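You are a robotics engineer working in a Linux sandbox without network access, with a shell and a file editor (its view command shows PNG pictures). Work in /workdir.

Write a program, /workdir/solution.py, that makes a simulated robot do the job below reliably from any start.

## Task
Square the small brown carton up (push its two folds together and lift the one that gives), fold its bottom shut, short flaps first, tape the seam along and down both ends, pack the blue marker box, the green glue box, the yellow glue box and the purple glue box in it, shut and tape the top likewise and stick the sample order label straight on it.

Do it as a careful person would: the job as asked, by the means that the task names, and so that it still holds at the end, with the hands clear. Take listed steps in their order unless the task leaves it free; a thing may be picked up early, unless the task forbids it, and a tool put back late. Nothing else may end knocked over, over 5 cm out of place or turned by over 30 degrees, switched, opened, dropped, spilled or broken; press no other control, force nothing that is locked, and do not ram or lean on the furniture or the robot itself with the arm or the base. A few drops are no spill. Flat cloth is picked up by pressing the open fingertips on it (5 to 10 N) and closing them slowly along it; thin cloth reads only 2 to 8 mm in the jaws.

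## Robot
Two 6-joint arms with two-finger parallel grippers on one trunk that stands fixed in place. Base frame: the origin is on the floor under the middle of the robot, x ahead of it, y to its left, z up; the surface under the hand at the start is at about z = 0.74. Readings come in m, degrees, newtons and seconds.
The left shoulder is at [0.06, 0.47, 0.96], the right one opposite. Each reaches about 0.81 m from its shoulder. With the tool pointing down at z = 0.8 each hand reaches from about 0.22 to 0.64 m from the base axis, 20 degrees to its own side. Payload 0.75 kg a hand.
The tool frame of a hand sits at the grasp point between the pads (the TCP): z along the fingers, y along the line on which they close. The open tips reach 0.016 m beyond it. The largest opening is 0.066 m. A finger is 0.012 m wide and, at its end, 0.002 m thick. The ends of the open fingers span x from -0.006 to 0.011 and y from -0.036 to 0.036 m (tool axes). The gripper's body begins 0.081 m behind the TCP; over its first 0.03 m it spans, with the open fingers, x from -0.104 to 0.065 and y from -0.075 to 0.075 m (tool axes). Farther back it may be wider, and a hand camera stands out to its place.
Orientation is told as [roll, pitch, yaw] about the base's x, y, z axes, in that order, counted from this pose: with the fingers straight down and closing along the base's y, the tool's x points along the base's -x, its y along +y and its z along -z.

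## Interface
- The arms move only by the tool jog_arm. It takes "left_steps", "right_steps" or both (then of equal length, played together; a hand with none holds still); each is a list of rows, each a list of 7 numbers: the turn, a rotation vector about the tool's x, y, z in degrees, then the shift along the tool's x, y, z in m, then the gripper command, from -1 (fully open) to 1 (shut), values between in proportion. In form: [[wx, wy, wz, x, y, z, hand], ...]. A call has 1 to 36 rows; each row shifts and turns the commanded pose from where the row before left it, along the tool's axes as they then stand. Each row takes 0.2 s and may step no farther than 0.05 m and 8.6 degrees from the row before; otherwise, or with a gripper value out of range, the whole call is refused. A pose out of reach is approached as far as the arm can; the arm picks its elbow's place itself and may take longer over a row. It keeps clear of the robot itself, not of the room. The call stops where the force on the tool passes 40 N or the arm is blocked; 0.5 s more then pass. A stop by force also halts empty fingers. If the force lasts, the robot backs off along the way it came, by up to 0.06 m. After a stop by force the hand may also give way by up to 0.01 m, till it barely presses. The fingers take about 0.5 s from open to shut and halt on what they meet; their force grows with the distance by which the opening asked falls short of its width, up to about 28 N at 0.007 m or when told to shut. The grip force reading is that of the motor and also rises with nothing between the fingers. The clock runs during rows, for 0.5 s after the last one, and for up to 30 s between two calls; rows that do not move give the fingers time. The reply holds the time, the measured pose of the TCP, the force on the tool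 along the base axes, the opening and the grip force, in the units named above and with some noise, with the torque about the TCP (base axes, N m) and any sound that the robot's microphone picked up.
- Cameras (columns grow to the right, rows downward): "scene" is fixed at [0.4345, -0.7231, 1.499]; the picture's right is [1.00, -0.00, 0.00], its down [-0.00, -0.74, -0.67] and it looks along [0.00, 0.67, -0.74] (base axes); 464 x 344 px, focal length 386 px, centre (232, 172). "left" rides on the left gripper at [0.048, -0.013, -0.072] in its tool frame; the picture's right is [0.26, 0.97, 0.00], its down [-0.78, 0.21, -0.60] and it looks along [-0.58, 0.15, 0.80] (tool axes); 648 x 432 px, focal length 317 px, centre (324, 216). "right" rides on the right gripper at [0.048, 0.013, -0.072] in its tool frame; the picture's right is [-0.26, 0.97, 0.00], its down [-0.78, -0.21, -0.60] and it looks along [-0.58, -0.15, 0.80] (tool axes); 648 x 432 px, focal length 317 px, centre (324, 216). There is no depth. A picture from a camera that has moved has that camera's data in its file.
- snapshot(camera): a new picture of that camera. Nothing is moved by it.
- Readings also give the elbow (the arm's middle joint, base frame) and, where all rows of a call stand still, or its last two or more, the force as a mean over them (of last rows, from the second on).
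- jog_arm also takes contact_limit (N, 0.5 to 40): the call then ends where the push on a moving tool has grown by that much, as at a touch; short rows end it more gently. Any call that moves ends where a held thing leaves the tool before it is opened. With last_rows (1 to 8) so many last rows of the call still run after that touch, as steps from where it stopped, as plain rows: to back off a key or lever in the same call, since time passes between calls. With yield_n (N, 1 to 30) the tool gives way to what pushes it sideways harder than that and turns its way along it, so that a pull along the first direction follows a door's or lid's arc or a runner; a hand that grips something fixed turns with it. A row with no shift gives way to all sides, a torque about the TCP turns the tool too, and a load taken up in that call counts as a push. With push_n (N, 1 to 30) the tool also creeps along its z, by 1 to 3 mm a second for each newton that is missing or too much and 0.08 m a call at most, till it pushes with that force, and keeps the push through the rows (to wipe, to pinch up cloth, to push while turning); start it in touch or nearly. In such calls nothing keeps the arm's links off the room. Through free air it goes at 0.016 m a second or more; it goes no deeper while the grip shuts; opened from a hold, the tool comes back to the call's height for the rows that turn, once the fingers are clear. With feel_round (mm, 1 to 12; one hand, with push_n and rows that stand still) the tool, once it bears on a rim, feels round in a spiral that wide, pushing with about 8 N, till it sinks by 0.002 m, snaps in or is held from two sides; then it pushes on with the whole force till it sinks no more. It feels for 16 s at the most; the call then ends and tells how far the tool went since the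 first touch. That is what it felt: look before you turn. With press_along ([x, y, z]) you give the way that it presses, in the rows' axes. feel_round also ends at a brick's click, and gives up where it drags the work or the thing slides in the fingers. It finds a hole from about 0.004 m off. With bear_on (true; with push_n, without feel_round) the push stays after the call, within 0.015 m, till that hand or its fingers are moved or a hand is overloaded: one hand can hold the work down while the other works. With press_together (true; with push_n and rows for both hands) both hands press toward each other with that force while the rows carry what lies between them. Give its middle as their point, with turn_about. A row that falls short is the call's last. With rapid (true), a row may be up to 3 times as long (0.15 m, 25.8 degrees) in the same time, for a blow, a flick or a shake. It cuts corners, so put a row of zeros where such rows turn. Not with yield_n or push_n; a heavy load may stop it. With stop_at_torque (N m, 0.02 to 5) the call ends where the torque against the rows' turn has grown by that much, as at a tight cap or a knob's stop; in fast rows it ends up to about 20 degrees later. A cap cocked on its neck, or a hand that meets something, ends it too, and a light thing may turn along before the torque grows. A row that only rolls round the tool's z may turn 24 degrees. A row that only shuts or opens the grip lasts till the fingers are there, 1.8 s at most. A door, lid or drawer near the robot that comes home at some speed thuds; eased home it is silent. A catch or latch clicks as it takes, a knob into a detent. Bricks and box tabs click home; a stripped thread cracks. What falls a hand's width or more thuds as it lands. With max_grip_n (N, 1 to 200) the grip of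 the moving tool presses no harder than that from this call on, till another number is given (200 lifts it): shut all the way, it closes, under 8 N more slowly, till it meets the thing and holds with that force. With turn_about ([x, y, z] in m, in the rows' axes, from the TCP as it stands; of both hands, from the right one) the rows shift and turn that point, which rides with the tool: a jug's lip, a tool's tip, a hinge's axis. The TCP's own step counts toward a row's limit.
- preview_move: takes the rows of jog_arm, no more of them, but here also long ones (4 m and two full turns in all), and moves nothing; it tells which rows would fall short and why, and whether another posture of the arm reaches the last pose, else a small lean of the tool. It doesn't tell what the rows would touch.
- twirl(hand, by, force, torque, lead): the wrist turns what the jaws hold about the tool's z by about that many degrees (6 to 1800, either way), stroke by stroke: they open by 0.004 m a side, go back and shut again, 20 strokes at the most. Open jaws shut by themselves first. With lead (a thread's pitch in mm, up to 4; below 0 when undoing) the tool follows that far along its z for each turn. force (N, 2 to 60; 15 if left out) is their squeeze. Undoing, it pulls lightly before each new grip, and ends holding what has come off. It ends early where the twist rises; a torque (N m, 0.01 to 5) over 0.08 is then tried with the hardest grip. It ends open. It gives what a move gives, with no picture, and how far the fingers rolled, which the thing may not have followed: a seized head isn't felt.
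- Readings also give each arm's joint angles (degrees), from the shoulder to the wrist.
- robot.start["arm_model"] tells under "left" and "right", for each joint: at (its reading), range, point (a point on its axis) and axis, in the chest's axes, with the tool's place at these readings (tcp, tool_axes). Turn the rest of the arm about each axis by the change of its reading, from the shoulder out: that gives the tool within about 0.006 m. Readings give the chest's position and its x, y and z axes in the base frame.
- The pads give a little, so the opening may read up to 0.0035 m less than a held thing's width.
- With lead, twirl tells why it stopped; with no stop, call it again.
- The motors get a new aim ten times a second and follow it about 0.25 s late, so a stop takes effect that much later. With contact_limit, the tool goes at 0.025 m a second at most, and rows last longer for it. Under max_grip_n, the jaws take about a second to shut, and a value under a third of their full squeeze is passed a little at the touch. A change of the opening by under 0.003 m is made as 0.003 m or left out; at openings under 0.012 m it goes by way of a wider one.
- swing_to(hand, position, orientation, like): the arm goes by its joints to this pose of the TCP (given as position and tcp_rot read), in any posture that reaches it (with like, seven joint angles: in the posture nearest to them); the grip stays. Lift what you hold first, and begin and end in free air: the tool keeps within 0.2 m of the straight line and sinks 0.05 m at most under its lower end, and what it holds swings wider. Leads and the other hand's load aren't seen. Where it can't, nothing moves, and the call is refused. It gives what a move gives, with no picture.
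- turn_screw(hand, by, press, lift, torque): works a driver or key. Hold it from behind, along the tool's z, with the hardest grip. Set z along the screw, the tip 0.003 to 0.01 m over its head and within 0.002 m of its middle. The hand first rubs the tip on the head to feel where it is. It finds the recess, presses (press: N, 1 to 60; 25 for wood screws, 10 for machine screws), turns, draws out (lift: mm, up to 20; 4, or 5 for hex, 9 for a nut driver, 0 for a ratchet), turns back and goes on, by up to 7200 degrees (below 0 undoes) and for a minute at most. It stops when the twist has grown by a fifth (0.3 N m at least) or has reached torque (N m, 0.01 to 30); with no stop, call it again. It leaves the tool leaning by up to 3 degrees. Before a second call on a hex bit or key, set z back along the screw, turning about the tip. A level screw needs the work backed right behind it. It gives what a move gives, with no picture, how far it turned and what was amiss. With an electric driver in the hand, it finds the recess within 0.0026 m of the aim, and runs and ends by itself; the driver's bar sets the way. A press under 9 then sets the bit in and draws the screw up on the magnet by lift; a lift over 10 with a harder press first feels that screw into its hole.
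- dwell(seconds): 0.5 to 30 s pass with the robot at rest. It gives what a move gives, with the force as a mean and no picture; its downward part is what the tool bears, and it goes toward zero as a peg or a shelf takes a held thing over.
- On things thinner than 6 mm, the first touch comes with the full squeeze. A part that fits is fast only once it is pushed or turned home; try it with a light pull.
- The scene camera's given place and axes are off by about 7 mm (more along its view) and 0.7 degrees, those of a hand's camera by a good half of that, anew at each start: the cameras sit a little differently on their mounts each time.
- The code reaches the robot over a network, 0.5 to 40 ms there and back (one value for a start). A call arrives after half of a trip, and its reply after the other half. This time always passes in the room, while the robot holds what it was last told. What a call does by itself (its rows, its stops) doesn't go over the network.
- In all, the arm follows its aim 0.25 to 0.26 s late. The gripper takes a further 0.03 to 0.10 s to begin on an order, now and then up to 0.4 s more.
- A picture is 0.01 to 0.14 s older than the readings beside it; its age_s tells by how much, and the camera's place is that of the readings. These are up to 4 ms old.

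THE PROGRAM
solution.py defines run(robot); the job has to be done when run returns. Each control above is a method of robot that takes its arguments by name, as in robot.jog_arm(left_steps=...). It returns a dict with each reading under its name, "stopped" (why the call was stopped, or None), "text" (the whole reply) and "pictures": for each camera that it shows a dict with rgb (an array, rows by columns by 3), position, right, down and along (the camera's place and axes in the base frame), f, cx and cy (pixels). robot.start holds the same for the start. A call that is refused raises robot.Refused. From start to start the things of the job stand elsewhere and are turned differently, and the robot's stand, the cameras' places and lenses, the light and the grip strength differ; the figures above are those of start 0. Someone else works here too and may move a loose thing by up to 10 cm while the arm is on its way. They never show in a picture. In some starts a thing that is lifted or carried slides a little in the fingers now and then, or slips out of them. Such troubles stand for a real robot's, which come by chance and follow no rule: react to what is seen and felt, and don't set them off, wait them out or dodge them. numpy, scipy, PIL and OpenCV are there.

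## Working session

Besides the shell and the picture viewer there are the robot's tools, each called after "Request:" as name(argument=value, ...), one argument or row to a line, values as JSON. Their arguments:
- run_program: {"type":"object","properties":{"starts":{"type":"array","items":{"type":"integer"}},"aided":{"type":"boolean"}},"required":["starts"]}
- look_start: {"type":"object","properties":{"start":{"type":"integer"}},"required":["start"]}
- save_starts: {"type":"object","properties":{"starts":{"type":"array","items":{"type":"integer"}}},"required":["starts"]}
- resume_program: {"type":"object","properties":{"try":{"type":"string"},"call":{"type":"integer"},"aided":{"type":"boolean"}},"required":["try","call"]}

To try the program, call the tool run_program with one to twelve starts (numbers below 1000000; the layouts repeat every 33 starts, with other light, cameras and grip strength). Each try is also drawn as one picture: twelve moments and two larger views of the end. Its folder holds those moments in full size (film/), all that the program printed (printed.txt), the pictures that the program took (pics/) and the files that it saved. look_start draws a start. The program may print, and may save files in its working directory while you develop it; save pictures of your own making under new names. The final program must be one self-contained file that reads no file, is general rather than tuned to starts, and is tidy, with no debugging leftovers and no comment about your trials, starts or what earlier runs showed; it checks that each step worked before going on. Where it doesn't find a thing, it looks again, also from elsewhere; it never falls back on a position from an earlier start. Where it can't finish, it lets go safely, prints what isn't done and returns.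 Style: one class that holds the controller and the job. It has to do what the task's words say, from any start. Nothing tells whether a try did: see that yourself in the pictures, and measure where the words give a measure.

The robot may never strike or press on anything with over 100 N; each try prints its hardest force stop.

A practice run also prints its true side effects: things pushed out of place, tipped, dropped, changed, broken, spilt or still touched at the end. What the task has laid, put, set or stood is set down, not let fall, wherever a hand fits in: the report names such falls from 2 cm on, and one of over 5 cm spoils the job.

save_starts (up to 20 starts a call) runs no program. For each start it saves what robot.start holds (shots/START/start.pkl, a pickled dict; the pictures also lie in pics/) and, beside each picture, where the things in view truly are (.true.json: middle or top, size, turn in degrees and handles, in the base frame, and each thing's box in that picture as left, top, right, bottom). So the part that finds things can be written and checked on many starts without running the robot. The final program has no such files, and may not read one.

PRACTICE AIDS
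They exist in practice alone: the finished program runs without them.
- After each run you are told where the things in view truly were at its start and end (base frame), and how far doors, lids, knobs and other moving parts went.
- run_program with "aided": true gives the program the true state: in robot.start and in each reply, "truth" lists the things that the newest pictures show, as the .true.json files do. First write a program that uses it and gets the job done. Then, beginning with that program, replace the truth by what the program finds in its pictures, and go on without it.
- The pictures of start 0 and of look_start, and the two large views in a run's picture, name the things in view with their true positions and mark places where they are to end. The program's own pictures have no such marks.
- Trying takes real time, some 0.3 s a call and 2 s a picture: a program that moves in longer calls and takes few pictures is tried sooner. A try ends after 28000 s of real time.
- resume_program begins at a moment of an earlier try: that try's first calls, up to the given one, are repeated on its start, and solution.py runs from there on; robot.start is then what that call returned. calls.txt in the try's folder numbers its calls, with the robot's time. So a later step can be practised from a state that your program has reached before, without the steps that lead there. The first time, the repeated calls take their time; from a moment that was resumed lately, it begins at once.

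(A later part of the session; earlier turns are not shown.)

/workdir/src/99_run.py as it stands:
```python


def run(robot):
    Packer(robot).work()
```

```bash
cd /workdir && cat src/60_tape* src/70_label*; cat mk.py; cat dev.py
```

```text
    # ---- The tape

    def take_gun(self):
        """Take the gun by its handle, at a slant at which the butt comes to rest on the hand."""
        def action(slant, turn):
            def at(z):
                return {RIGHT: shifted(resting('gun', self.place['gun']) @ gun_grasp(slant, turn), z * Z)}

            self.gap[RIGHT] = .05
            self.reach(at(.07))
            self.confirm('gun', RIGHT)
            self.move(at(.04))
            self.settle(RIGHT)
            self.confirm('gun', RIGHT)
            self.probe(at(0))
            self.settle(RIGHT)
            self.grip({RIGHT: 0})
            self.expect(abs(self.opening(RIGHT) - .023) < .006, 'the gun is not in the fingers')
            self.hold_gun(inverse(gun_grasp(54)), bulk=False)
            del self.world['gun']
            self.move(at(.08 + .2 * sin(54 - slant)), speed=.05)
            self.hold_gun(self.held[RIGHT].pose)

        if not self.held[RIGHT]:
            self.perform(action, product(SLANTS, (0, 9, -9)), [RIGHT], ['gun', 'table'])

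    def hold_gun(self, T, bulk=True):
        """Note how the gun sits in the hand. On its way up from its place or down to it, its bulk is known to fit."""
        points = np.vstack([beads(solid) for solid in gun_solids(T)]) if bulk else carry(T, [(.02, 0, 0)])
        self.held[RIGHT] = SimpleNamespace(name='gun', pose=T, points=points, width=.024, mass=.4, tip=carry(T, ROLLER))

    def return_gun(self):
        """Lay the gun down where it was at the start."""
        def action(slant, farther, turn):
            figures = self.home['gun'] + (farther, 0, turn)
            low = resting('gun', figures) @ gun_grasp(slant)
            self.reach({RIGHT: shifted(low, (.09 + .2 * sin(54 - slant)) * Z)})
            self.hold_gun(self.held[RIGHT].pose, bulk=False)
            self.move({RIGHT: shifted(low, (.02 + .2 * sin(54 - slant)) * Z)})
            self.move({RIGHT: low}, speed=.03)
            self.held[RIGHT] = None
            self.note('gun', figures)
            self.require(lambda: not (farther or turn) or self.nearness('gun', ['table']) > .004, 'the gun would touch something')
            self.grip({RIGHT: .05})
            self.shift({RIGHT: .07 * Z})
            self.confirm('gun', RIGHT)

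        if self.held[RIGHT] or norm((self.place['gun'] - self.home['gun']) * [1, 1, .002]) > .042:
            self.take_gun()
            self.park(LEFT)
            self.perform(action, product(SLANTS, (0, .015, .025), (0, 9, -9)), [RIGHT], ['gun', 'table'])

    def stroke(self):
        """Roll the tape up the far end, along the seam and down the near end, while the left hand holds the flaps."""
        def gun(x, z, rise, y=0.):
            R = np.column_stack([ry(rise) @ X, ry(rise) @ Z, -Y])
            return {RIGHT: top @ pose((x, y, z) - R @ ROLLER, R) @ inverse(self.held[RIGHT].pose)}

        def over(z, x=-.06, y=0.):
            return {LEFT: top @ tips(np.array([x, y, z]), pointing(X, 30))}

        def beside(z, y=.06):
            return {LEFT: top @ corner(np.array([.04, y, z]), pointing(-Y, 40))}

        top, self.gap[LEFT] = self.rim() @ pose(.002 * Z), OPEN
        along, force = top[:3, 0], min(9 + self.tries, 13)
        self.reach({**over(.15), **gun(.165, -.015, 78)})
        self.inspect(RIGHT, LEFT, .0004)
        self.confirm('carton')
        self.move(over(.06))
        self.move(over(.004), speed=.05)
        self.press({LEFT: -18 * Z})
        self.foresee(self.stance, self.place['carton'], 90, 100)
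        self.move(gun(.15, -.034, 80), speed=.08)
        self.settle(RIGHT)
        self.heard = ''
        self.move(gun(.135, -.034, 80), speed=.03)
        self.press({RIGHT: 4 * Z - force * along})
        self.move(gun(.135, -.004, 76), speed=.03)
        self.move(gun(.135, .012, 74), gun(.131, .022, 72), speed=.03, pushes={RIGHT: 4 * Z})
        self.listen('rip', 'the tape does not take on the far end')
        self.settle(RIGHT, tolerance=.003)
        self.move(gun(.11, .022, 72), speed=.03, pushes={RIGHT: -2 * along})
        self.move(gun(.108, .012, 72), speed=.02, pushes={RIGHT: -9 * Z - 2 * along})
        self.move(gun(.055, .012, 72), speed=.04)
        self.press({RIGHT: -11 * Z})
        self.move(over(.02, -.075), pushes={LEFT: 0 * Z})
        self.move(over(.04, -.09, .1), beside(.04, .1), beside(.02))
        self.move(beside(.002), speed=.04, pushes={LEFT: -15 * Z})
        self.move(gun(-.06, .012, 60), gun(-.12, .012, 50), speed=.05, pushes={RIGHT: -9 * Z - along})
        self.move(gun(-.143, .01, 45), speed=.03, pushes={RIGHT: -2 * along})
        self.settle(RIGHT, tolerance=.003)
        self.expect('snap' not in self.heard, 'the tape has torn on the seam')
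        self.listen('rip', 'the tape does not run along the seam')
        self.move(gun(-.143, -.008, 42), speed=.03, pushes={RIGHT: -3 * Z})
        self.move(gun(-.135, -.01, 40), speed=.02, pushes={RIGHT: force * along - 3 * Z})
        self.move(gun(-.135, -.03, 38), speed=.03)
        self.listen('rip', 'the tape does not take on the near end')
        self.move(gun(-.16, -.026, 45), speed=.04, pushes={RIGHT: 0 * Z})
        self.move(gun(-.175, .01, 55), gun(-.19, .05, 55, -.06), speed=.04)
        for _ in range(2):
            if not self.rehearsal and 'snap' not in self.heard:
                self.shift({RIGHT: .04 * (Z - Y)}, speed=.04)
        self.listen('snap', 'the tape has not come off the gun')
        self.move(beside(.06), pushes={LEFT: 0 * Z})

    def tape(self):
        self.park(LEFT)
        self.take_gun()
        self.perform(self.stroke, touching=['carton'])
        self.watch('carton')
        self.expect(self.place['carton'][[4, 6]].min() > 75, 'the tape does not hold the flaps')

    # ---- The label

    def take_label(self, turn, dip, yaw):
        """Pinch the end of the label that stands out from the feeder, and draw it off."""
        def at(back, x=0., z=0.):
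            T = flat_pose(*self.place['label'], FEEDER_TOP - .001)
            return {RIGHT: T @ label_grasp(turn, dip, yaw, x - .042, z) @ pose(-back * Z)}

        clear, self.gap[RIGHT] = .025 + .025 * sin(yaw), .016 + .03 * sin(dip)
        self.reach(at(clear, -.004, .045))
        self.confirm('label')
        self.move(at(clear))
        self.settle(RIGHT)
        self.move(at(0), speed=.04)
        self.settle(RIGHT)
        self.grip({RIGHT: 0})
        sheet = inverse(label_grasp(turn, 0, yaw)) @ pose(R=ry(DROOP)) @ pose(.041 * X)
        self.held[RIGHT] = SimpleNamespace(name='label', pose=sheet, **vars(EMPTY))
        self.move(at(0, -.006, .012), at(0, -.013, .06), at(0, -.018, .13), speed=.06)
        self.held[RIGHT].points = beads(cuboid(sheet, (*LABEL[:2], .02)))

    def label_place(self):
        return self.rim() @ pose((0, -.04, .002))

    def rubber(self, x, y, z):
        return {LEFT: self.label_place() @ corner(np.array([x, y, z]), pointing(-Y, 50))}

    def lay_label(self):
        """Lay the label on the right flap, far edge first, and hold it down with the left hand while the right lets go."""
        def at(a, dip, z=0.):
            T = self.label_place() @ pose((.057, 0, z) - .098 * ry(a) @ X, ry(dip + DROOP)) @ pose(.041 * X)
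            return {RIGHT: T @ inverse(held.pose)}

        held, self.gap[LEFT] = self.held[RIGHT], OPEN
        self.reach(at(38, 25, .04))
        self.travel({LEFT: self.vantage(LEFT, self.label_place()[:3, 3], np.array([.05, .1, .3]))})
        self.confirm('carton', LEFT)
        self.inspect(RIGHT, LEFT, .003, droop=5)
        self.move(at(38, 25, .02))
        self.settle(RIGHT)
        self.move(at(38, 25), at(28, 28), at(18, 35), at(9, 40), speed=.03)
        self.held[RIGHT], self.gap[LEFT] = None, .03
        self.reach(self.rubber(.03, .08, .05))
        self.move(self.rubber(.03, 0, .03), self.rubber(.03, 0, .001), speed=.05)
        self.press({LEFT: -8 * Z})
        self.grip({RIGHT: .008})
        self.shift({RIGHT: self.rim()[:3, :3] @ (-.025, 0, .004)}, speed=.03)
        self.shift({RIGHT: .07 * Z - .1 * Y}, speed=.06)
        self.move(self.rubber(-.04, 0, .001), speed=.04)
        self.move(self.rubber(-.04, .05, .06), pushes={LEFT: 0 * Z})

    def find_label(self):
        """How the label lies on the carton, or None."""
        if self.rehearsal:
            return np.zeros(3)
        self.gap[LEFT] = OPEN
        self.park(RIGHT)
        for offset in (-.02, .05, .3), (-.1, .1, .35):
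            self.travel({LEFT: self.vantage(LEFT, self.label_place()[:3, 3], np.array(offset))})
            view = self.confirm('carton', LEFT)
            found = fit([view], lambda f: posed_shape('label', self.label_place() @ flat_pose(*f, 0)), np.zeros(3),
                        np.array([.02, .02, 10]))
            if found.share > .6 and found.count > 25:
                return found.figures
        return None

    def label(self):
        def action(*variant):
            self.take_label(*variant)
            self.perform(self.lay_label, touching=['carton'])

        if self.held[RIGHT]:
            self.perform(self.lay_label, touching=['carton'])
        elif not self.tries or self.find_label() is None:
            self.watch('label', [RIGHT])
            grasps = sorted(product((1, -1), (15, 22, 30, 38, 45), (0, 20, 40, 55)), key=lambda g: 2 * g[1] + g[2])
            self.perform(action, grasps, [RIGHT], ['label', 'feeder'])
        figures = self.find_label()
        self.expect(figures is not None, 'the label is not on the carton')
        self.expect(abs(figures[2]) < 8, 'the label is not straight')

    def rub_label(self):
        """Rub the label down along both sides, from its middle outward."""
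        def action():
            self.gap[LEFT] = .03
            self.reach(self.rubber(0, .05, .06))
            self.confirm('carton')
            for y, x in product((-.022, .022), (.038, -.038)):
                self.move(self.rubber(0, y, .02), pushes={LEFT: 0 * Z})
                self.move(self.rubber(0, y, .001), speed=.04, pushes={LEFT: -7 * Z})
                self.move(self.rubber(x, y, .001), speed=.04)
                self.move(self.rubber(x, y, .02), speed=.06, pushes={LEFT: 0 * Z})
            self.shift({LEFT: .05 * Z})

        self.perform(action, hands=[LEFT], touching=['carton'])
"""mk.py final | lib | dev [from=RUN:STEP] [last=K] [v=K,K] [ex=FILE] [film=0] [keep=1]"""
import sys,pickle,base64,glob
src=''.join(open(f).read() for f in sorted(glob.glob('/workdir/src/[0-8]*.py')))
if sys.argv[1]=='final':
    open('/workdir/solution.py','w').write(src+open('/workdir/src/99_run.py').read());sys.exit()
open('/workdir/lib.py','w').write(src)
if sys.argv[1]=='lib': sys.exit()
o=dict(a.split('=') for a in sys.argv[2:]);st=None;first=0
if 'from' in o:
    r,k=o['from'].split(':');first=int(k);d=glob.glob(f'/workdir/runs/{r}*' if '_' not in r else f'/workdir/runs/{r}')[0]
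    e=pickle.load(open(d+'/log.pkl','rb'))['states'][first];st=base64.b64encode(pickle.dumps(e));print('resume',d,'call',e[0])
open('/workdir/solution.py','w').write(src+open('/workdir/dev.py').read()+f"STATE={st!r}\nFIRST,LAST,VERBOSE,FILM,KEEP={first},{o.get('last',99)},[{o.get('v','')}],{o.get('film',1)},{o.get('keep',0)}\nTRIES={o.get('tries',3)};LENIENT={o.get('lenient',0)}\n"+(open(o['ex']).read() if 'ex' in o else ''))


import pickle,base64,traceback,time
np.set_printoptions(precision=3,suppress=True,linewidth=200)
_out=open('out.txt','w')
def print(*a): _out.write(' '.join(str(x) for x in a)[:400 if 'Trying' not in a[0] else 130]+'\n');_out.flush()
def I(v): return '('+','.join(str(int(round(x))) for x in v)+')'
LOG=SimpleNamespace(n=0,T={},states={},views=[],step=0,calls=[],film=[],fits=[])
def true_place(T,n,stance):
    try:
        if n=='carton':
            P={k[19:]:t for k,t in T.items() if k.startswith('small brown carton')};t=P['']
            if stance=='flat': return np.r_[(np.array(t['centre'])+rz(t['yaw'])@X*.085)[:2],t['yaw']]
            W={k:np.array(P[k+' wall']['centre']) for k in('left','right','back') if k+' wall' in P};o=np.array(t['centre'])
            if 'back' in W: return np.r_[((o+W['back'])/2)[:2],t['yaw']]
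            return None
        t=[T[k] for k in T if {'label':'order label','gun':'tape gun','blue':'blue marker'}.get(n,n) in k][0]
        return np.r_[t['centre'][:2],t['yaw']+(90 if n=='label' else 0)]
    except (KeyError,IndexError): return None
class Dev(Packer):
    def call(s,name,**a):
        if s.rehearsal: return None
        r=Packer.call(s,name,**a);LOG.n+=1
        if name=='snapshot': LOG.now={t['name']:t for t in r.get('truth',[])};LOG.T.update(LOG.now)
        LOG.calls.append((LOG.n,name,{k:v for k,v in s.reply.items() if k not in('pictures','text','truth')},dict(s.goal)))
        if r.get('stopped'): print('STOP',LOG.n,r['stopped'][:110])
        h=[l[:60] for l in r['text'].split('\n') if l.startswith('heard')]
        if h: print('   ',LOG.n,*h)
        return r
    def picture(s,hand):
        v=Packer.picture(s,hand)
        if LOG.step or KEEP: LOG.views.append(dict(vars(v),odds={},rgb=cv2.imencode('.png',v.rgb)[1],n=LOG.n,step=LOG.step,truth=LOG.now,tool={h:s.tool(h) for h in HANDS},place=dict(s.place),stance=s.stance,held=dict(s.held)))
        return v
    def recognise(s,name,views,within,*a):
        b=s.place.get(name);LOG.fits=[];ok=Packer.recognise(s,name,views,within,*a);f=s.place.get(name);t=true_place(LOG.T,name,s.stance)
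        if LOG.step or not ok: print('  see',LOG.n,name,'' if ok else 'NOT',*([] if f is None else [I(np.r_[f[:2]*1e3,f[2:]]),'' if b is None else 'moved'+I(np.r_[(f-b)[:2]*1e3,f[2]-b[2]]),'' if t is None else 'err'+I(np.r_[(f[:2]-t[:2])*1e3,wrap(f[2]-t[2],180)])]),*['%.2f %d'%(x.share,x.count) for x in sorted(LOG.fits,key=lambda x:-x.share)[:2]],*[s.stance,len(LOG.fits)]*(len(LOG.fits)>1))
        return ok
    def find_label(s):
        if s.rehearsal: return Packer.find_label(s)
        f=Packer.find_label(s);print('  label',None if f is None else I(f*[1e3,1e3,1]),'%.2f %d'%(LOG.fits[-1].share,LOG.fits[-1].count));return f
    def inspect(s,*h,**k):
        LOG.fits=[];Packer.inspect(s,*h,**k)
        for f in LOG.fits: print('  inspect',LOG.n,I(f.figures*[1e3,1e3,1e3,1,1,1]),'%.2f %d'%(f.share,f.count),'doubt',I(f.doubt*[1e4,1e4,1e4,10,10,10]))
    def confirm(s,*a):
        try:
            LOG.fits=[];b=s.place[a[0]]
            try: return Packer.confirm(s,*a)
            finally:
                for f in LOG.fits: print('  conf',LOG.n,a[0],I((f.figures-b)[:3]*[1e3,1e3,1]),f.count,f.wrong)
        except Trouble as e:
            if not LENIENT: raise
            print('  (would stop)',e)
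    def look_inside(s,n):
        if s.rehearsal: return Packer.look_inside(s,n)
        u=9
        try: u=Packer.look_inside(s,n);return u
        finally:
            f=true_place(LOG.T,'carton','upright');o=f'  inside {n[0]}={u*1e3:.0f}'
            for b in BOXES:
                t=[t for k,t in LOG.now.items() if k.startswith(b) and 'box' in k]
                if t and f is not None and b not in s.world: f[2]=wrap(f[2],180);o+=' '+b[0]+I(np.r_[carry(inverse(flat_pose(*f)),t[0]['centre'])*1e3,wrap(t[0]['yaw']-f[2],180),t[0]['tilt']])
            print(o)
    def cstr(s):
        o=''
        for t in sorted(LOG.now.values(),key=lambda t:t['name']):
            n=t['name']
            if n=='small brown carton': o=f"B{I(np.array(t['centre'])*1e3)} y{t['yaw']:.0f} t{t['tilt']} "+o
            elif 'now' in t and (abs(t['now'])>2.5) and 'back wall' not in n and 'right wall' not in n: o+=''.join(w[0] for w in n.split()[3:] if w!='flap').upper()+f"{t['now']:.0f} "
        return o
    def tell(s,tag='',hands=HANDS,snap=True):
        if s.rehearsal: return
        if snap: LOG.film.append((LOG.n+1,LOG.step,cv2.imencode('.jpg',s.call('snapshot',camera='scene')['pictures']['scene']['rgb'])[1]))
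        o=f'[{LOG.n}] {tag} '
        for h in hands: o+=f"{h[0].upper()}{I(s.tool(h)[:3,3]*1e3)} e{I((s.tool(h)-s.target(h))[:3,3]*1e3)} F{I(s.reply[h+'_ft_force'])} g{s.opening(h)*1e3:.0f}| "
        if snap and getattr(s.held[RIGHT],'name','')=='gun' and RIGHT in hands and 'blue tape gun' in LOG.now:
            t=LOG.now['blue tape gun'];T=s.tool(RIGHT);y=T[:3,1]*np.sign(s.held[RIGHT].pose[1,1]);d=np.array(t['centre'])-t['handles'][0];x=unit(d-y*(d@y))
            G=pose(t['centre'],np.c_[x,y,np.cross(x,y)])@pose(R=rz(np.degrees(np.arcsin(d@y/norm(d))-np.arcsin(.017/norm(d)))));W=inverse(s.rim()@pose(.002*Z))
            o+='roller'+I(carry(W@G,ROLLER)*1e3)+' model'+I(carry(W@T@s.held[RIGHT].pose,ROLLER)*1e3)+' '
        print(o+(s.cstr() if snap else ''))
    def move(s,*marks,**o):
        try: Packer.move(s,*marks,**o)
        finally:
            if LOG.step in VERBOSE and not s.rehearsal: s.tell('',[h for h in HANDS if any(h in m for m in marks)])
    def route(s,h,end,k):
        c=s.clearance(h,end)
        if c<.012: print('  tight',h,'%.0f'%(c*1e3))
        return Packer.route(s,h,end,k)
    def perform(s,action,variants=((),),hands=HANDS,touching=()):
        def told(*v):
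            a,w=(v[1].func,v[1].args) if v and isinstance(v[-1],partial) else (action,v)
            if not s.rehearsal: print('  do',getattr(a,'__name__',None) or a.func.__name__,str([x if isinstance(x,(str,int)) else round(float(x),3) for x in w if np.isscalar(x)]),[s.flip[h] for h in hands])
            return action(*v)
        return Packer.perform(s,told,variants,hands,touching)
    def attempt(s,title,step):
        if title not in s.steps(): return Packer.attempt(s,title,step)
        k=list(s.steps()).index(title)
        if k<FIRST: return True

        LOG.step=k;LOG.states[k]=(LOG.n,pickle.dumps({k:v for k,v in vars(s).items() if k not in('robot','reply')}),pickle.dumps(LOG.T))
        if k>LAST: raise KeyboardInterrupt
        print(f'== {k} {title} n{LOG.n} t{s.reply["time"]:.0f}')
        try: return Packer.attempt(s,title,step)
        finally:
            if FILM: s.tell('end',[])
_fit=fit
def fit(*a,**k):
    f=_fit(*a,**k);LOG.fits.append(f);return f
def run(robot):
    c=Dev(robot)
    if STATE:
        n,st,T=pickle.loads(base64.b64decode(STATE));LOG.n=n;vars(c).update(pickle.loads(st));LOG.T=pickle.loads(T);c.home=c.home or dict(c.place)
    try: job(c)
    except KeyboardInterrupt: pass
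    except Exception: _out.write(traceback.format_exc()[-700:])
    finally:
        print('time',c.reply['time'],'calls',LOG.n);pickle.dump(vars(LOG),open('log.pkl','wb'))
def job(c): c.work()
```

```bash
cd /workdir && ls runs | tail -12; grep -rh "fell short" runs/10[0-4]*/calls.txt runs/10[0-4]*/printed.txt runs/10[0-4]*/out.txt 2>/dev/null | head -8 | cut -c1-600; ls runs/102* runs/103*; cat dry.py | head -60; cat rs.py
```

```text
097_start116
097_start120
098_start120
099_start120
100_start120
101_start121
101_start122
101_start123
101_start124
102_start123
103_start123
104_start115
runs/102_start123:
calls.txt
film
film.png
log.pkl
out.txt
pics
printed.txt
solution.py

runs/103_start123:
calls.txt
film
film.png
log.pkl
out.txt
pics
printed.txt
s.png
solution.py
"""kinematic dry run of the whole job on layouts; everything goes as foreseen"""
import lib,sys,json,glob,pickle,time,traceback,os
from lib import *
np.set_printoptions(precision=3,suppress=True,linewidth=220)
def layout(s):
    T={}
    for f in glob.glob(f'shots/{s}/pics/*.true.json'):
        for t in json.load(open(f))['things']: T[t['name']]=t
    for f in glob.glob(f'runs/065_start{s}/views.pkl'): T.update(pickle.load(open(f,'rb'))[1])
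    if os.path.exists('layouts.pkl'): T.update(pickle.load(open('layouts.pkl','rb')).get(s,{}).get('T',{}))
    return T
from t_v import truth
class D(Packer):
    def __init__(c,s):
        Packer.__init__(c,SimpleNamespace(start={h+k:v for h in HANDS for k,v in(('_tcp_rot',[0,0,0]),('_position',[0,0,0]),('_joint angles',[0]*7),('_finger_gap',.005))}))
        c.goal={h:REST for h in HANDS};T=layout(s);c.why={};c.adrift={h:False for h in HANDS};c.moved=[]
        c.mount={h:pose([.048,-.013*SIDE[h],-.072],frame([-.58,.15*SIDE[h],.8],[.26*SIDE[h],.97,0])) for h in HANDS}
        for n in('carton','gun','label',*BOXES):
            try: f=truth(T,n)
            except (IndexError,KeyError):
                if n!='gun': raise Trouble('no '+n)
                f=np.array([.45,-.58,0])
            if n in('label','gun'): f[2]=wrap(f[2],180)
            c.note(n,np.r_[f,2,0,0,0,0] if n=='carton' else f)
        P=np.vstack([np.vstack(c.world[n]) for n in c.world if n in c.place and n!='gun'])
        dy=np.clip(c.place['carton'][1]+.085,-.1,.12)
        c.home=dict(c.place);c.table=block([P[:,0].min()-.03,-.7,0],[.8,max(P[:,1].max()+.01,.47),1]);c.world['leaflet']=[cuboid(flat_pose(max(.62,c.place['carton'][0]+.25),0,0)@pose(R=ry(35)),(.03,.5,.34),(.01,0,.17))]
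        L=pickle.load(open('layouts.pkl','rb')).get(s) if os.path.exists('layouts.pkl') else None
        if os.path.exists(f'/tmp/sv{s}.pkl'): L=pickle.load(open(f'/tmp/sv{s}.pkl','rb'))
        if L: c.table=L['table'];c.world['leaflet']=L['world']['leaflet']
    def survey(c): pass
    def call(c,*a,**k): pass
    def expect(c,good,t):
        if 'no room' in t and not good: raise Trouble(t)
    def tool(c,h): return c.target(h)
    def confirm(c,*a): pass
    def inspect(c,*a,**k): pass
    def find_label(c): c.park(RIGHT);return np.zeros(3)
    def look_inside(c,n):
        if not c.rehearsal: c.gap[LEFT]=OPEN;c.travel({LEFT:c.vantage(LEFT,c.rim()[:3,3],np.array([-.02,.03,.33]))})
        c.seen=getattr(c,'seen',0)+(not c.rehearsal)
        return .03 if c.seen>3 and n=='purple' else PACKING[n][0][0]
    def route(c,h,end,k):
        d=c.clearance(h,end)
        if d<.012: c.moved.append(f'T{c.title[:14]}{h[0]}{d*1e3:.0f}')
        return Packer.route(c,h,end,k)
    def picture(c,h): pass
    def align_scene(c): pass
    def feel_table(c): pass
    def recognise(c,*a): return True
    def slide(c,g):
        if not c.rehearsal: c.moved.append('slide'+c.title[:9]+str(np.round(g,3)))
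        Packer.slide(c,g)
    def put_aside(c,n):
        if c.rehearsal: return Packer.put_aside(c,n)
        WHY.clear();c.moved.append('?'+n[0]+str(np.round(c.place[n],2)));Packer.put_aside(c,n);c.moved.pop();c.moved.append(n[0])
    def pick(c,n,*g):
        if not c.rehearsal and (len(g)>3 and (g[0]%180 or g[2] or g[3] or not 0<g[1]<30)): c.moved.insert(0,n[0]+str(g).replace(' ',''))
        Packer.pick(c,n,*g)
    def tow(c,n,*g):
"""rs.py [RUN…]: what went wrong in the latest (or given) runs"""
import sys,glob,re
R=sys.argv[1:] or [sorted(glob.glob('runs/[0-9]*'))[-1][5:8]]
for d in sorted(sum((glob.glob(f'runs/{r}*') for r in R),[])):
    print('##',d[5:]);head=None;L=open(d+'/out.txt').read().split('\n');do=''
    for i,l in enumerate(L):
        if l.startswith('=='): head=l;do='';continue
        if l.startswith('  do'): do=l
        m=re.search(r'err\((-?\d+),(-?\d+),(-?\d+)',l)
        bad=l.startswith(('Trying','Not done','time','The carton','  label','  inside','ERR')) or 'NOT' in l or 'Error' in l or l.startswith('STOP') and not L[i+1].startswith('Trying') or (m and max(abs(int(x)) for x in m.groups())>7)
        if l.startswith('  inside y='): bad=False
        if l.startswith('  tight') and int(l.split()[-1])<4: bad=True
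        if bad:
            if head and not l.startswith(('time','The','  label','  inside')): print(head);head=None
            print(re.sub(r'Trying to [^:]*:','  !',l)[:125],do[4:60] if l.startswith('Trying') else '')
```

```bash
cd /workdir && cat src/07_calib* src/08_vision*
```

```text
# ---- Calibration


def features(view):
    grey = cv2.cvtColor(view.rgb, cv2.COLOR_RGB2GRAY)
    points, keys = cv2.SIFT_create(1500, contrastThreshold=.015, enable_precise_upscale=True).detectAndCompute(grey, None)
    if len(points) < 12:
        return np.ones((2, 3)), np.zeros((2, 128))
    rays = np.c_[(np.array([p.pt for p in points]) - view.centre) / view.f, np.ones(len(points))]
    return rays, np.sqrt(keys / keys.sum(1, keepdims=True))


def shared_points(views):
    """Pairs of views, and the rays along which both see the same point."""
    found, pairs, rays = [features(view) for view in views], [], []
    for i, j in combinations(range(len(views)), 2):
        (a, b), (A, B) = (found[i][0], found[j][0]), (views[i].pose, views[j].pose)
        alike = found[i][1] @ found[j][1].T
        best, (second, top) = alike.argmax(1), np.partition(alike, -2)[:, -2:].T
        skew = np.cross(unit(a @ A[:3, :3].T), unit(b[best] @ B[:3, :3].T)) @ unit(A[:3, 3] - B[:3, 3])
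        k = np.flatnonzero((alike.argmax(0)[best] == np.arange(len(a))) & (1 - top < .6 * (1 - second))
                           & (np.abs(skew) < .2) & (norm(a - b[best]) > .02))
        if len(k) >= 12:
            good = cv2.findEssentialMat(a[k, :2], b[best[k], :2], np.eye(3), cv2.USAC_ACCURATE, .999, .003)[1]
            if good is not None and good.sum() >= 10:
                k = k[good.ravel() > 0][:200]
                pairs += [(i, j)] * len(k)
                rays += list(unit(np.stack([a[k], b[best[k]]], 1)))
    return np.array(pairs), np.array(rays)


def camera_pose(view, arm):
    return forward(arm, view.q) @ view.mount @ arm.lens


def calibration(views, pairs, rays):
    """Models of both arms under which the views agree with each other, or None."""
    def arms(x):
        return {h: arm_model(h, errors) for h, errors in zip(HANDS, x.reshape(2, -1) * SPREAD)}

    def misses(x):
        arm = arms(x)
        T = np.array([camera_pose(view, arm[view.hand]) for view in views])[pairs]
        d = np.einsum('nkij,nkj->nki', T[..., :3, :3], rays)
        normals = np.cross(unit(T[:, :1, :3, 3] - T[:, 1:, :3, 3]), d)
        return views[0].f * np.sum(normals[:, 0] * d[:, 1], 1) / norm(normals.reshape(-1, 6))

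    if len(pairs) < 500:
        return None
    x, prior = np.zeros(2 * len(SPREAD)), np.eye(2 * len(SPREAD))
    for scale in np.r_[np.geomspace(30, .5, 12), [.5] * 4]:
        miss = misses(x)
        weight = .5 / np.hypot(scale, miss)
        J = np.array([misses(x + e) - misses(x - e) for e in prior / 1000]).T * 500 * weight[:, None]
        x = x - np.linalg.solve(J.T @ J + prior, J.T @ (miss * weight) + x)
    return arms(x) if np.median(np.abs(miss)) < .6 else None


def triangulated(views, pairs, rays):
    """The points in the room that pairs of views agree on."""
    T = np.array([view.pose for view in views])[pairs]
    d, eyes = np.einsum('nkij,nkj->nki', T[..., :3, :3], rays), T[..., :3, 3]
    across = np.eye(3) - d[..., None] * d[..., None, :]
    points = np.einsum('nij,nkjl,nkl->ni', np.linalg.pinv(across.sum(1)), across, eyes)
    miss = norm(np.einsum('nkij,nkj->nki', across, points[:, None] - eyes)).sum(1)
    return points[(miss < .002) & (norm(np.cross(d[:, 0], d[:, 1])) > .25)]


# ---- Finding shapes in pictures


def white_balance(views):
    """The colour of the brightest of the pale pixels that are not burnt out."""
    pixels = np.vstack([view.rgb[::2, ::2].reshape(-1, 3) for view in views]).astype(float)
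    pale = pixels[(pixels.max(1) < 230) & (pixels.min(1) > .72 * pixels.max(1))]
    pale = pale[np.argsort(-pale.min(1))[:len(pixels) // 50]]
    return np.median(pale / pale.mean(1, keepdims=True), axis=0) if len(pale) > 100 else np.ones(3)


def odds(view, colour):
    """A map that is 1 where the picture has the colour, -1 where it has another and 0 where it is grey or hidden."""
    def over(value, least, width):
        return np.clip((value - least) / width + .5, 0, 1)

    if colour not in view.odds:
        rgb = cv2.GaussianBlur((view.rgb / 255 / view.white).astype(np.float32), (0, 0), .6)
        hue, saturation, value = cv2.split(cv2.cvtColor(rgb, cv2.COLOR_RGB2HSV))
        saturation = saturation * value / (value + .03)
        if colour == 'white':
            view.odds[colour] = 2 * over(-saturation, -.14, .06) * over(value, .55, .2) - 1
        else:
            low, high, least = COLOURS[colour]
            saturation = saturation * (1 + over(value, .79, .16))
            has = over(hue, low, 5) * over(-hue, -high, 5) * over(saturation, least, .1)
            if colour == 'blue':
                has = has * over(saturation * (hue - 180) / 60, .245, .06)
            known = np.maximum(over(saturation, .14, .06), over(value, .65, .1) * (colour == 'brown'))
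            view.odds[colour] = has - (1 - has) * known
        for corners in view.fingers:
            cv2.fillConvexPoly(view.odds[colour], cv2.convexHull(np.int32(corners)), 0)
    return view.odds[colour]


def project(view, points):
    """Column, row and depth."""
    p = carry(inverse(view.pose), points)
    depth = np.maximum(p[..., 2:], .015)
    return np.concatenate([p[..., :2] / depth * view.f + view.centre, depth], -1)


def sample(image, pixels):
    return cv2.remap(image, pixels[..., :2].astype(np.float32), None, cv2.INTER_LINEAR)


def finger_outlines(view, tool, gap):
    """Pixels between which the camera's own fingers hide the room."""
    tip, root = (project(view, carry(tool, block((-.8 * x, gap / 2, z), (x, gap / 2 + y, z)) * [[[1, 1, 1]], [[1, -1, 1]]]))[..., :2]
                 for x, y, z in ((.009, .003, .018), (.024, .022, -.04)))
    return np.hstack([tip, tip + 4 * (root - tip)])


def level(z):
    return np.dstack([GRID, np.full(GRID.shape[:2], z)])


def overhead(views, colour, z):
    """The odds of a colour on a level plane, as the views that look down on it have them."""
    points, total, weight = level(z), 0., .3
    for view in views:
        seen = sample(odds(view, colour), project(view, points)) * np.clip(unit(view.pose[:3, 3] - points)[..., 2], 0, 1) ** 3
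        total, weight = total + seen, weight + np.abs(seen)
    return total / weight


def search(views, shape, figures, allowed, count):
    """Some likely figures, with different yaws, of a shape that may be anywhere on the allowed part of the grid."""
    def score(yaw):
        total = 0
        for colour, parts in shape(np.r_[0, 0, yaw, figures[3:]]).items():
            size = int(np.abs(np.array(parts)[..., :2]).max() / CELL) + 5
            inside = np.zeros((2 * size + 1,) * 2, np.uint8)
            for corners in [np.vstack(parts)] if colour == 'brown' else parts:
                cv2.fillConvexPoly(inside, cv2.convexHull(np.int32(corners[:, 1::-1] / CELL + size + .5)), 1)
            rim = cv2.dilate(inside, np.ones((7, 7))) - inside
            total = total + cv2.filter2D(maps[colour], -1, inside / inside.sum() - rim / rim.sum())
        return np.where(allowed, total, -9)

    maps = {colour: overhead(views, colour, np.mean(parts, axis=(0, 1))[2]) for colour, parts in shape(figures).items()}
    yaws = figures[2] + np.arange(-90, 90, 10)
    scores = np.array([score(yaw) for yaw in yaws])
    for _ in range(count):
        k, i, j = np.unravel_index(scores.argmax(), scores.shape)
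        scores[np.abs(yaws - yaws[k]) < 25] = -9
        yield np.r_[GRID[i, j], yaws[k], figures[3:]]


def outline(pixels, size):
    """Points on the outline of projected cuboids, as weights on their corners, and its outward normals there."""
    flat, mask, pieces = pixels.reshape(-1, 3)[:, :2], np.zeros(size, np.uint8), []
    for k, corners in enumerate(np.clip(pixels[..., :2], -3e4, 3e4)):
        a = cv2.convexHull(corners.astype(np.float32), returnPoints=False).ravel()
        cv2.fillConvexPoly(mask, np.int32(corners[a] * 16), 255, shift=4)
        pieces.append(np.c_[a, np.roll(a, -1)] + 8 * k)
    a, b = np.vstack(pieces).T
    counts = np.minimum(norm(flat[b] - flat[a]) / 5 + .7, 200).astype(int)
    share = (np.arange(counts.sum()) - np.repeat(np.cumsum(counts) - counts, counts) + .5) / np.repeat(counts, counts)
    a, b = np.repeat(a, counts), np.repeat(b, counts)
    weights = np.eye(len(flat))[a] * (1 - share[:, None]) + np.eye(len(flat))[b] * share[:, None]
    points, normals = weights @ flat, unit(flat[b] - flat[a])[:, ::-1] * [1, -1]
    keep = ((points > 3) & (points < np.array(size[::-1]) - 4)).all(1)
    keep[keep] = mask[tuple(np.int32(points[keep] + 2 * normals[keep] + .5).T[::-1])] == 0
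    return weights[keep], normals[keep]


def fit(views, shape, figures, spread, reach=.03):
    """Figures under which a shape's outline lies on the edges of its colours, the share of it that does, and how much."""
    prior, figures, steps = figures, np.array(figures, float), np.arange(-13, 14)
    for reach in np.r_[np.geomspace(reach, .005, 7), .005, .005]:
        shapes = [shape(figures + e) for e in np.vstack([0 * figures, np.diag(spread) / 100])]
        H, g = np.eye(len(figures)), (prior - figures) / spread
        right = wrong = 0
        for view, colour in product(views, shapes[0]):
            pixels = project(view, np.array([s[colour] for s in shapes]))
            weights, normals = outline(pixels[0], view.rgb.shape[:2])
            if not len(weights):
                continue
            pixels = weights @ pixels.reshape(len(shapes), -1, 3)
            points, scale = pixels[0, :, :2], 1 / (weights @ (view.f / project(view, np.vstack(shapes[0][colour]))[:, 2]))
            pitch = np.maximum(1, reach / scale / 10)
            profile = sample(odds(view, colour), points[:, None] + (pitch[:, None] * steps)[..., None] * normals[:, None])
            windows = np.lib.stride_tricks.sliding_window_view(profile, 7, axis=1)
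            inner, outer = windows[..., :3].mean(-1), -windows[..., 4:].mean(-1)
            best = np.arange(len(points)), (np.minimum(np.minimum(inner, outer), .8) - .02 * np.abs(steps[3:-3])).argmax(1)
            miss = (steps[3:-3][best[1]] + windows[best][:, 2:5].sum(1) / 2) * pitch * scale
            edge, noise = np.minimum(inner, outer)[best] > .4, .0007 + scale
            weight = edge / (noise ** 2 + reach ** 2 / 16 + miss ** 2) / 6
            J = np.sum((pixels[1:, :, :2] - points) * normals, -1) * scale * 100
            H, g = H + J * weight @ J.T, g + J @ (weight * miss)
            on = edge & (np.abs(miss) < .001 + 1.5 * noise)
            right, wrong = right + on.sum(), wrong + np.sum(~on & ((inner[:, 8] < -.5) | (outer[:, 12] < -.5)))
        figures = figures + np.linalg.solve(H, g) * spread
    return SimpleNamespace(figures=figures, share=right / (right + wrong + 1), count=right, wrong=wrong,
                           doubt=np.sqrt(np.diag(np.linalg.inv(H))) * spread)


def levelling(views, things):
    """The small motion of the whole picture of the room that puts things, given as shape and figures, on the table."""
    def raised(shape, f):
        return {colour: np.array(parts) + f[3] * Z for colour, parts in shape(f[:3]).items()}

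    fits = [fit(views, partial(raised, shape), np.r_[figures, 0], np.array([.05, .05, 20, .01]), .015) for shape, figures in things]
    x, y, _, z = np.array([f.figures for f in fits]).T
    doubt = np.array([.0008 + f.doubt[3] for f in fits])
    height, along, across = np.linalg.lstsq(np.vstack([np.c_[np.ones(len(x)), x - .45, y] / doubt[:, None], np.diag([0, 200, 100])]),
                                            np.r_[z / doubt, 0, 0, 0], rcond=None)[0]
    return turned(pose(-height * Z), np.degrees([-across, along, 0]), np.array([.45, 0, TABLE]))


def correction(view, shapes):
    """The small motion of a camera that brings known shapes into their places in its picture."""
    def moved(f):
        T = view.pose @ inverse(screw(f)) @ inverse(view.pose)
        return {colour: carry(T, parts) for shape in shapes for colour, parts in shape.items()}

    return screw(fit([view], moved, np.zeros(6), np.array([.007, .007, .012, .7, .7, .7]), .025).figures)


def table_top(views):
    """A block over that part of the table which holds the things."""
    seen = overhead(views, 'table', TABLE) > .2
    x, y = GRID[:, 0, 0], GRID[0, :, 1]
    near = x[np.argmax(seen[:, np.abs(y + .02) < .57].mean(1) > .2)]
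    across = y[seen[(x > near) & (x < .7)].mean(0) > .25]
    return block([near, across.min(initial=-.5), 0], [.8, across.max(initial=.4), 1])
```

```bash
cd /workdir && cat runs/103_start123/out.txt | cut -c1-700 | tail -20; cat ex/j1.py ex/j2.py | head -60; grep -l "short" runs/*/out.txt | tail; cat runs/104*/out.txt | head -30 | cut -c1-300
```

```text
left hand would fall short: row 1, 2, 3, 4, 5 (row 1: the arm would meet the robot's body; short by 0.004 m and 0.0 degrees; no clear posture reaches the last pose from here; it does with the tool turned by [-10.0, 11.0, 0.0] degrees about the base axes)
s body; short by 0.009 m and 0.0 degrees)
right_position: [0.3462, -0.0736, 0.9928]
right_tcp_rot: [-0.8, 0.3, 0.1]
right_ft_force: [-0.1, -0.2, 0.5]
right_wrist_torque: [0.02, 0.01, 0.02]
right_finger_gap: 0.066
right_grasp_force: 0.1
right_joint angles: [54.2, 27.6, 0.0, 63.5, -0.1, 89.8, 54.1]
right_elbow: [0.1721, -0.314, 1.1979]
left joints allow a turn about the tool's z of: [10.0, -340.0]
chest position: [0.0, 0.0001, 0.9599]
chest axes: [[1.0, 0.0, 0.0], [0.0, 1.0, 0.0], [0.0, 0.0, 1.0]]
time 8.8 calls 6
_ex=Dev.expect
def _e(s,good,t):
    if 'in the way' in t and not s.rehearsal: print('  ignored',good);return
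    return _ex(s,good,t)
Dev.expect=_e
PACKING['purple']=((.05, -.027, 0), -90, 0, 22, 0, .006)
PACKING['green']=((-.008, -.027, 0), -90, 0, 22, 0, .005)
PACKING['blue']=((-.006, -.006, .04), -90, 0, 22, 0, .02)
def _li(s,n):
    if s.rehearsal: return
    s.tries,t=TRIES,s.tries
    try: _LI(s,n)
    finally: s.tries=t
_LI=Dev.look_inside;Dev.look_inside=_li
import re
def job(c):
    c.sweep({LEFT:[np.array([16.,-25,130,-4,70,-80])]});c.anchor(LEFT);out=[]
    for yaw,y in product((170,90,0),(.3,.38,.47,.55)):
        o=f'{yaw} {y}:'
        for x in .2,.22,.24,.26,.28,.3:
            b=atan(y-.47,x-.06);T=pose((x,y,.93),rz(b+yaw)@TOOL_DOWN);row=inverse(c.aim[LEFT])@T
            r=c.call('preview_move',left_steps=[[*rotvec(row[:3,:3]).tolist(),*row[:3,3].tolist(),-1]]+[[0,0,0,0,0,.005,-1]]*35)['text']
            m=re.search(r'\(row (\d+): ([^;]*)',r);z=None if not m else .93-.005*(int(m[1])-1)
            o+=' -' if not m else f' {z:.3f}{m[2][-4:]}';out.append((T,z,m and m[2]))
        print(o)
    pickle.dump(out,open('o.pkl','wb'))
runs/097_start116/out.txt
runs/097_start120/out.txt
runs/098_start120/out.txt
runs/099_start120/out.txt
runs/100_start120/out.txt
runs/101_start121/out.txt
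runs/101_start122/out.txt
runs/101_start123/out.txt
runs/101_start124/out.txt
runs/103_start123/out.txt
170 0.3: 0.930der) 0.930der) 0.930der) 0.930der) 0.930der) 0.930der)
170 0.38: 0.930der) 0.930der) 0.930der) 0.930der) 0.930der) 0.930der)
170 0.47: 0.930der) 0.930der) 0.930der) 0.930der) 0.930der) 0.930der)
170 0.55: 0.930der) 0.930der) 0.930der) 0.930der) 0.930der) 0.930der)
90 0.3: 0.850body 0.815body 0.760body - - -
90 0.38: 0.845body 0.830body 0.785body - - -
90 0.47: 0.930der) 0.930der) 0.930der) 0.930der) 0.930der) 0.930der)
90 0.55: 0.930der) 0.930der) 0.930der) 0.930der) 0.930der) 0.930der)
0 0.3: 0.850body 0.820body 0.755body - - -
0 0.38: 0.850body 0.800body - - - -
0 0.47: 0.830body 0.810body - - - -
0 0.55: 0.850body 0.795body - - - -
time 4.3 calls 74
```

```bash
cd /workdir && cat runs/*/out.txt | grep -a "^STOP" | sed -E 's/STOP [0-9]+ //; s/[0-9.]+/N/g' | cut -c1-90 | sort | uniq -c | sort -rn | head -12; grep -n "contact_limit" ctl0.py | head; grep -a -h -i "touch\|contact" runs/0[0-3]*/out.txt runs/0[0-3]*/printed.txt 2>/dev/null | sed -E 's/[0-9.]+/N/g' | cut -c1-160 | sort | uniq -c | sort -rn | head -8; cat runs/102_start123/out.txt | tail -12 | cut -c1-500
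```

```text
     14 stopped in row N (left hand): the force on the tool passed its limit at N N (the readings 
     12 stopped in row N (left hand): the arm was blocked (hand on something outside); the command
     11 stopped in row N (right hand): the force on the tool passed its limit at N N (the readings
      7 stopped in row N (right hand): the held thing left the tool; the commanded pose is now the
      7 stopped in row N (left hand): the held thing left the tool; the commanded pose is now the 
      5 stopped in row N (left hand): the force on the tool changed by as much as was asked; the c
      3 stopped in row N (right hand): the force on the tool changed by as much as was asked; the 
      3 stopped in row N (right hand): the arm was blocked; the commanded pose is now the measured
      2 [N] touch L(N,N,N) e(N,N,N) F(-N,N,N) gN| R(N,-N,N) e(N,-N,N) F(-N,-N,N) gN| B(N,-N,N) y-N tN LWN 
      1 [N] touch t=N L p[N N N] e[N N N] F[-N, N, N] gap N | R p[ N -N   N] e[N N N] F[N, N, N] gap N | base [N, N, N] yaw -N tilt N RW N LW N RT -N BW N LB N RB -N LT
      1 [N] touch L(N,N,N) e(N,N,N) F(-N,N,N) gN| R(N,-N,N) e(-N,N,-N) F(N,-N,-N) gN| B(N,-N,N) y-N tN LWN 
      1 [N] touch L(N,N,N) e(-N,N,N) F(N,N,N) gN| R(N,-N,N) e(N,N,N) F(-N,-N,N) gN| LWN 
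      1 [N] touch L(N,N,N) e(-N,-N,-N) F(N,N,N) gN| R(N,-N,N) e(N,N,N) F(-N,-N,N) gN| B(N,-N,N) y-N tN LWN 
      1 [N] touch L (N,N,N) e(N,N,N) F(N,N,N) gN| R (N,-N,N) e(N,N,N) F(N,N,-N) gN| B[N  N N] y-N tN LWN RWN 
      1 [N] touch L (N,N,N) e(N,N,N) F(N,-N,N) gN| R (N,-N,N) e(N,N,N) F(-N,N,N) gN| B[N -N N] y-N tN LWN 
      1 [N] touch L (N,N,N) e(N,N,N) F(-N,N,N) gN| R (N,-N,N) e(N,N,N) F(N,N,-N) gN| B[N -N N] y-N tN LWN 
   jog_arm None (260,419,800) [1.1, -0.4, 3.0] time: 10.2 | left_position: [0.2621, 0.4185, 0.7998] | left_tcp_rot: [-2.2, 0.4, 175.5] | left_ft_force: [1.1, -0.4, 3.0] | left_wrist_torque: [0.04, 0.11, -0.03] | left_finger_gap: 0.066 | left_grasp_force: 0.0 | left_joint angles: [16.4, 0.1,
   jog_arm None (258,421,864) [-0.1, -1.3, -3.6] 
   swing_to None (259,421,866) [1.2, 0.2, -2.3] 
   jog_arm None (259,422,809) [0.1, -0.6, 3.1] 
   jog_arm None (259,420,808) [0.6, 0.2, 3.3] 
   jog_arm None (260,419,810) [2.8, -0.5, -3.0] 
   jog_arm None (260,419,801) [1.2, -1.9, 2.8] time: 16.6 | left_position: [0.2619, 0.4192, 0.8007] | left_tcp_rot: [-2.2, 0.5, 175.8] | left_ft_force: [1.2, -1.9, 2.8] | left_wrist_torque: [0.02, 0.1, -0.04] | left_finger_gap: 0.066 | left_grasp_force: 0.0 | left_joint angles: [16.3, -0.2,
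   jog_arm None (259,420,863) [-0.4, -1.0, -4.1] 
   swing_to None (261,420,866) [0.4, -0.4, -3.7] 
   jog_arm None (258,421,806) [0.7, 0.0, 3.1] 
   jog_arm None (259,421,802) [0.9, 0.4, 2.1] 
time 20.7 calls 15
```

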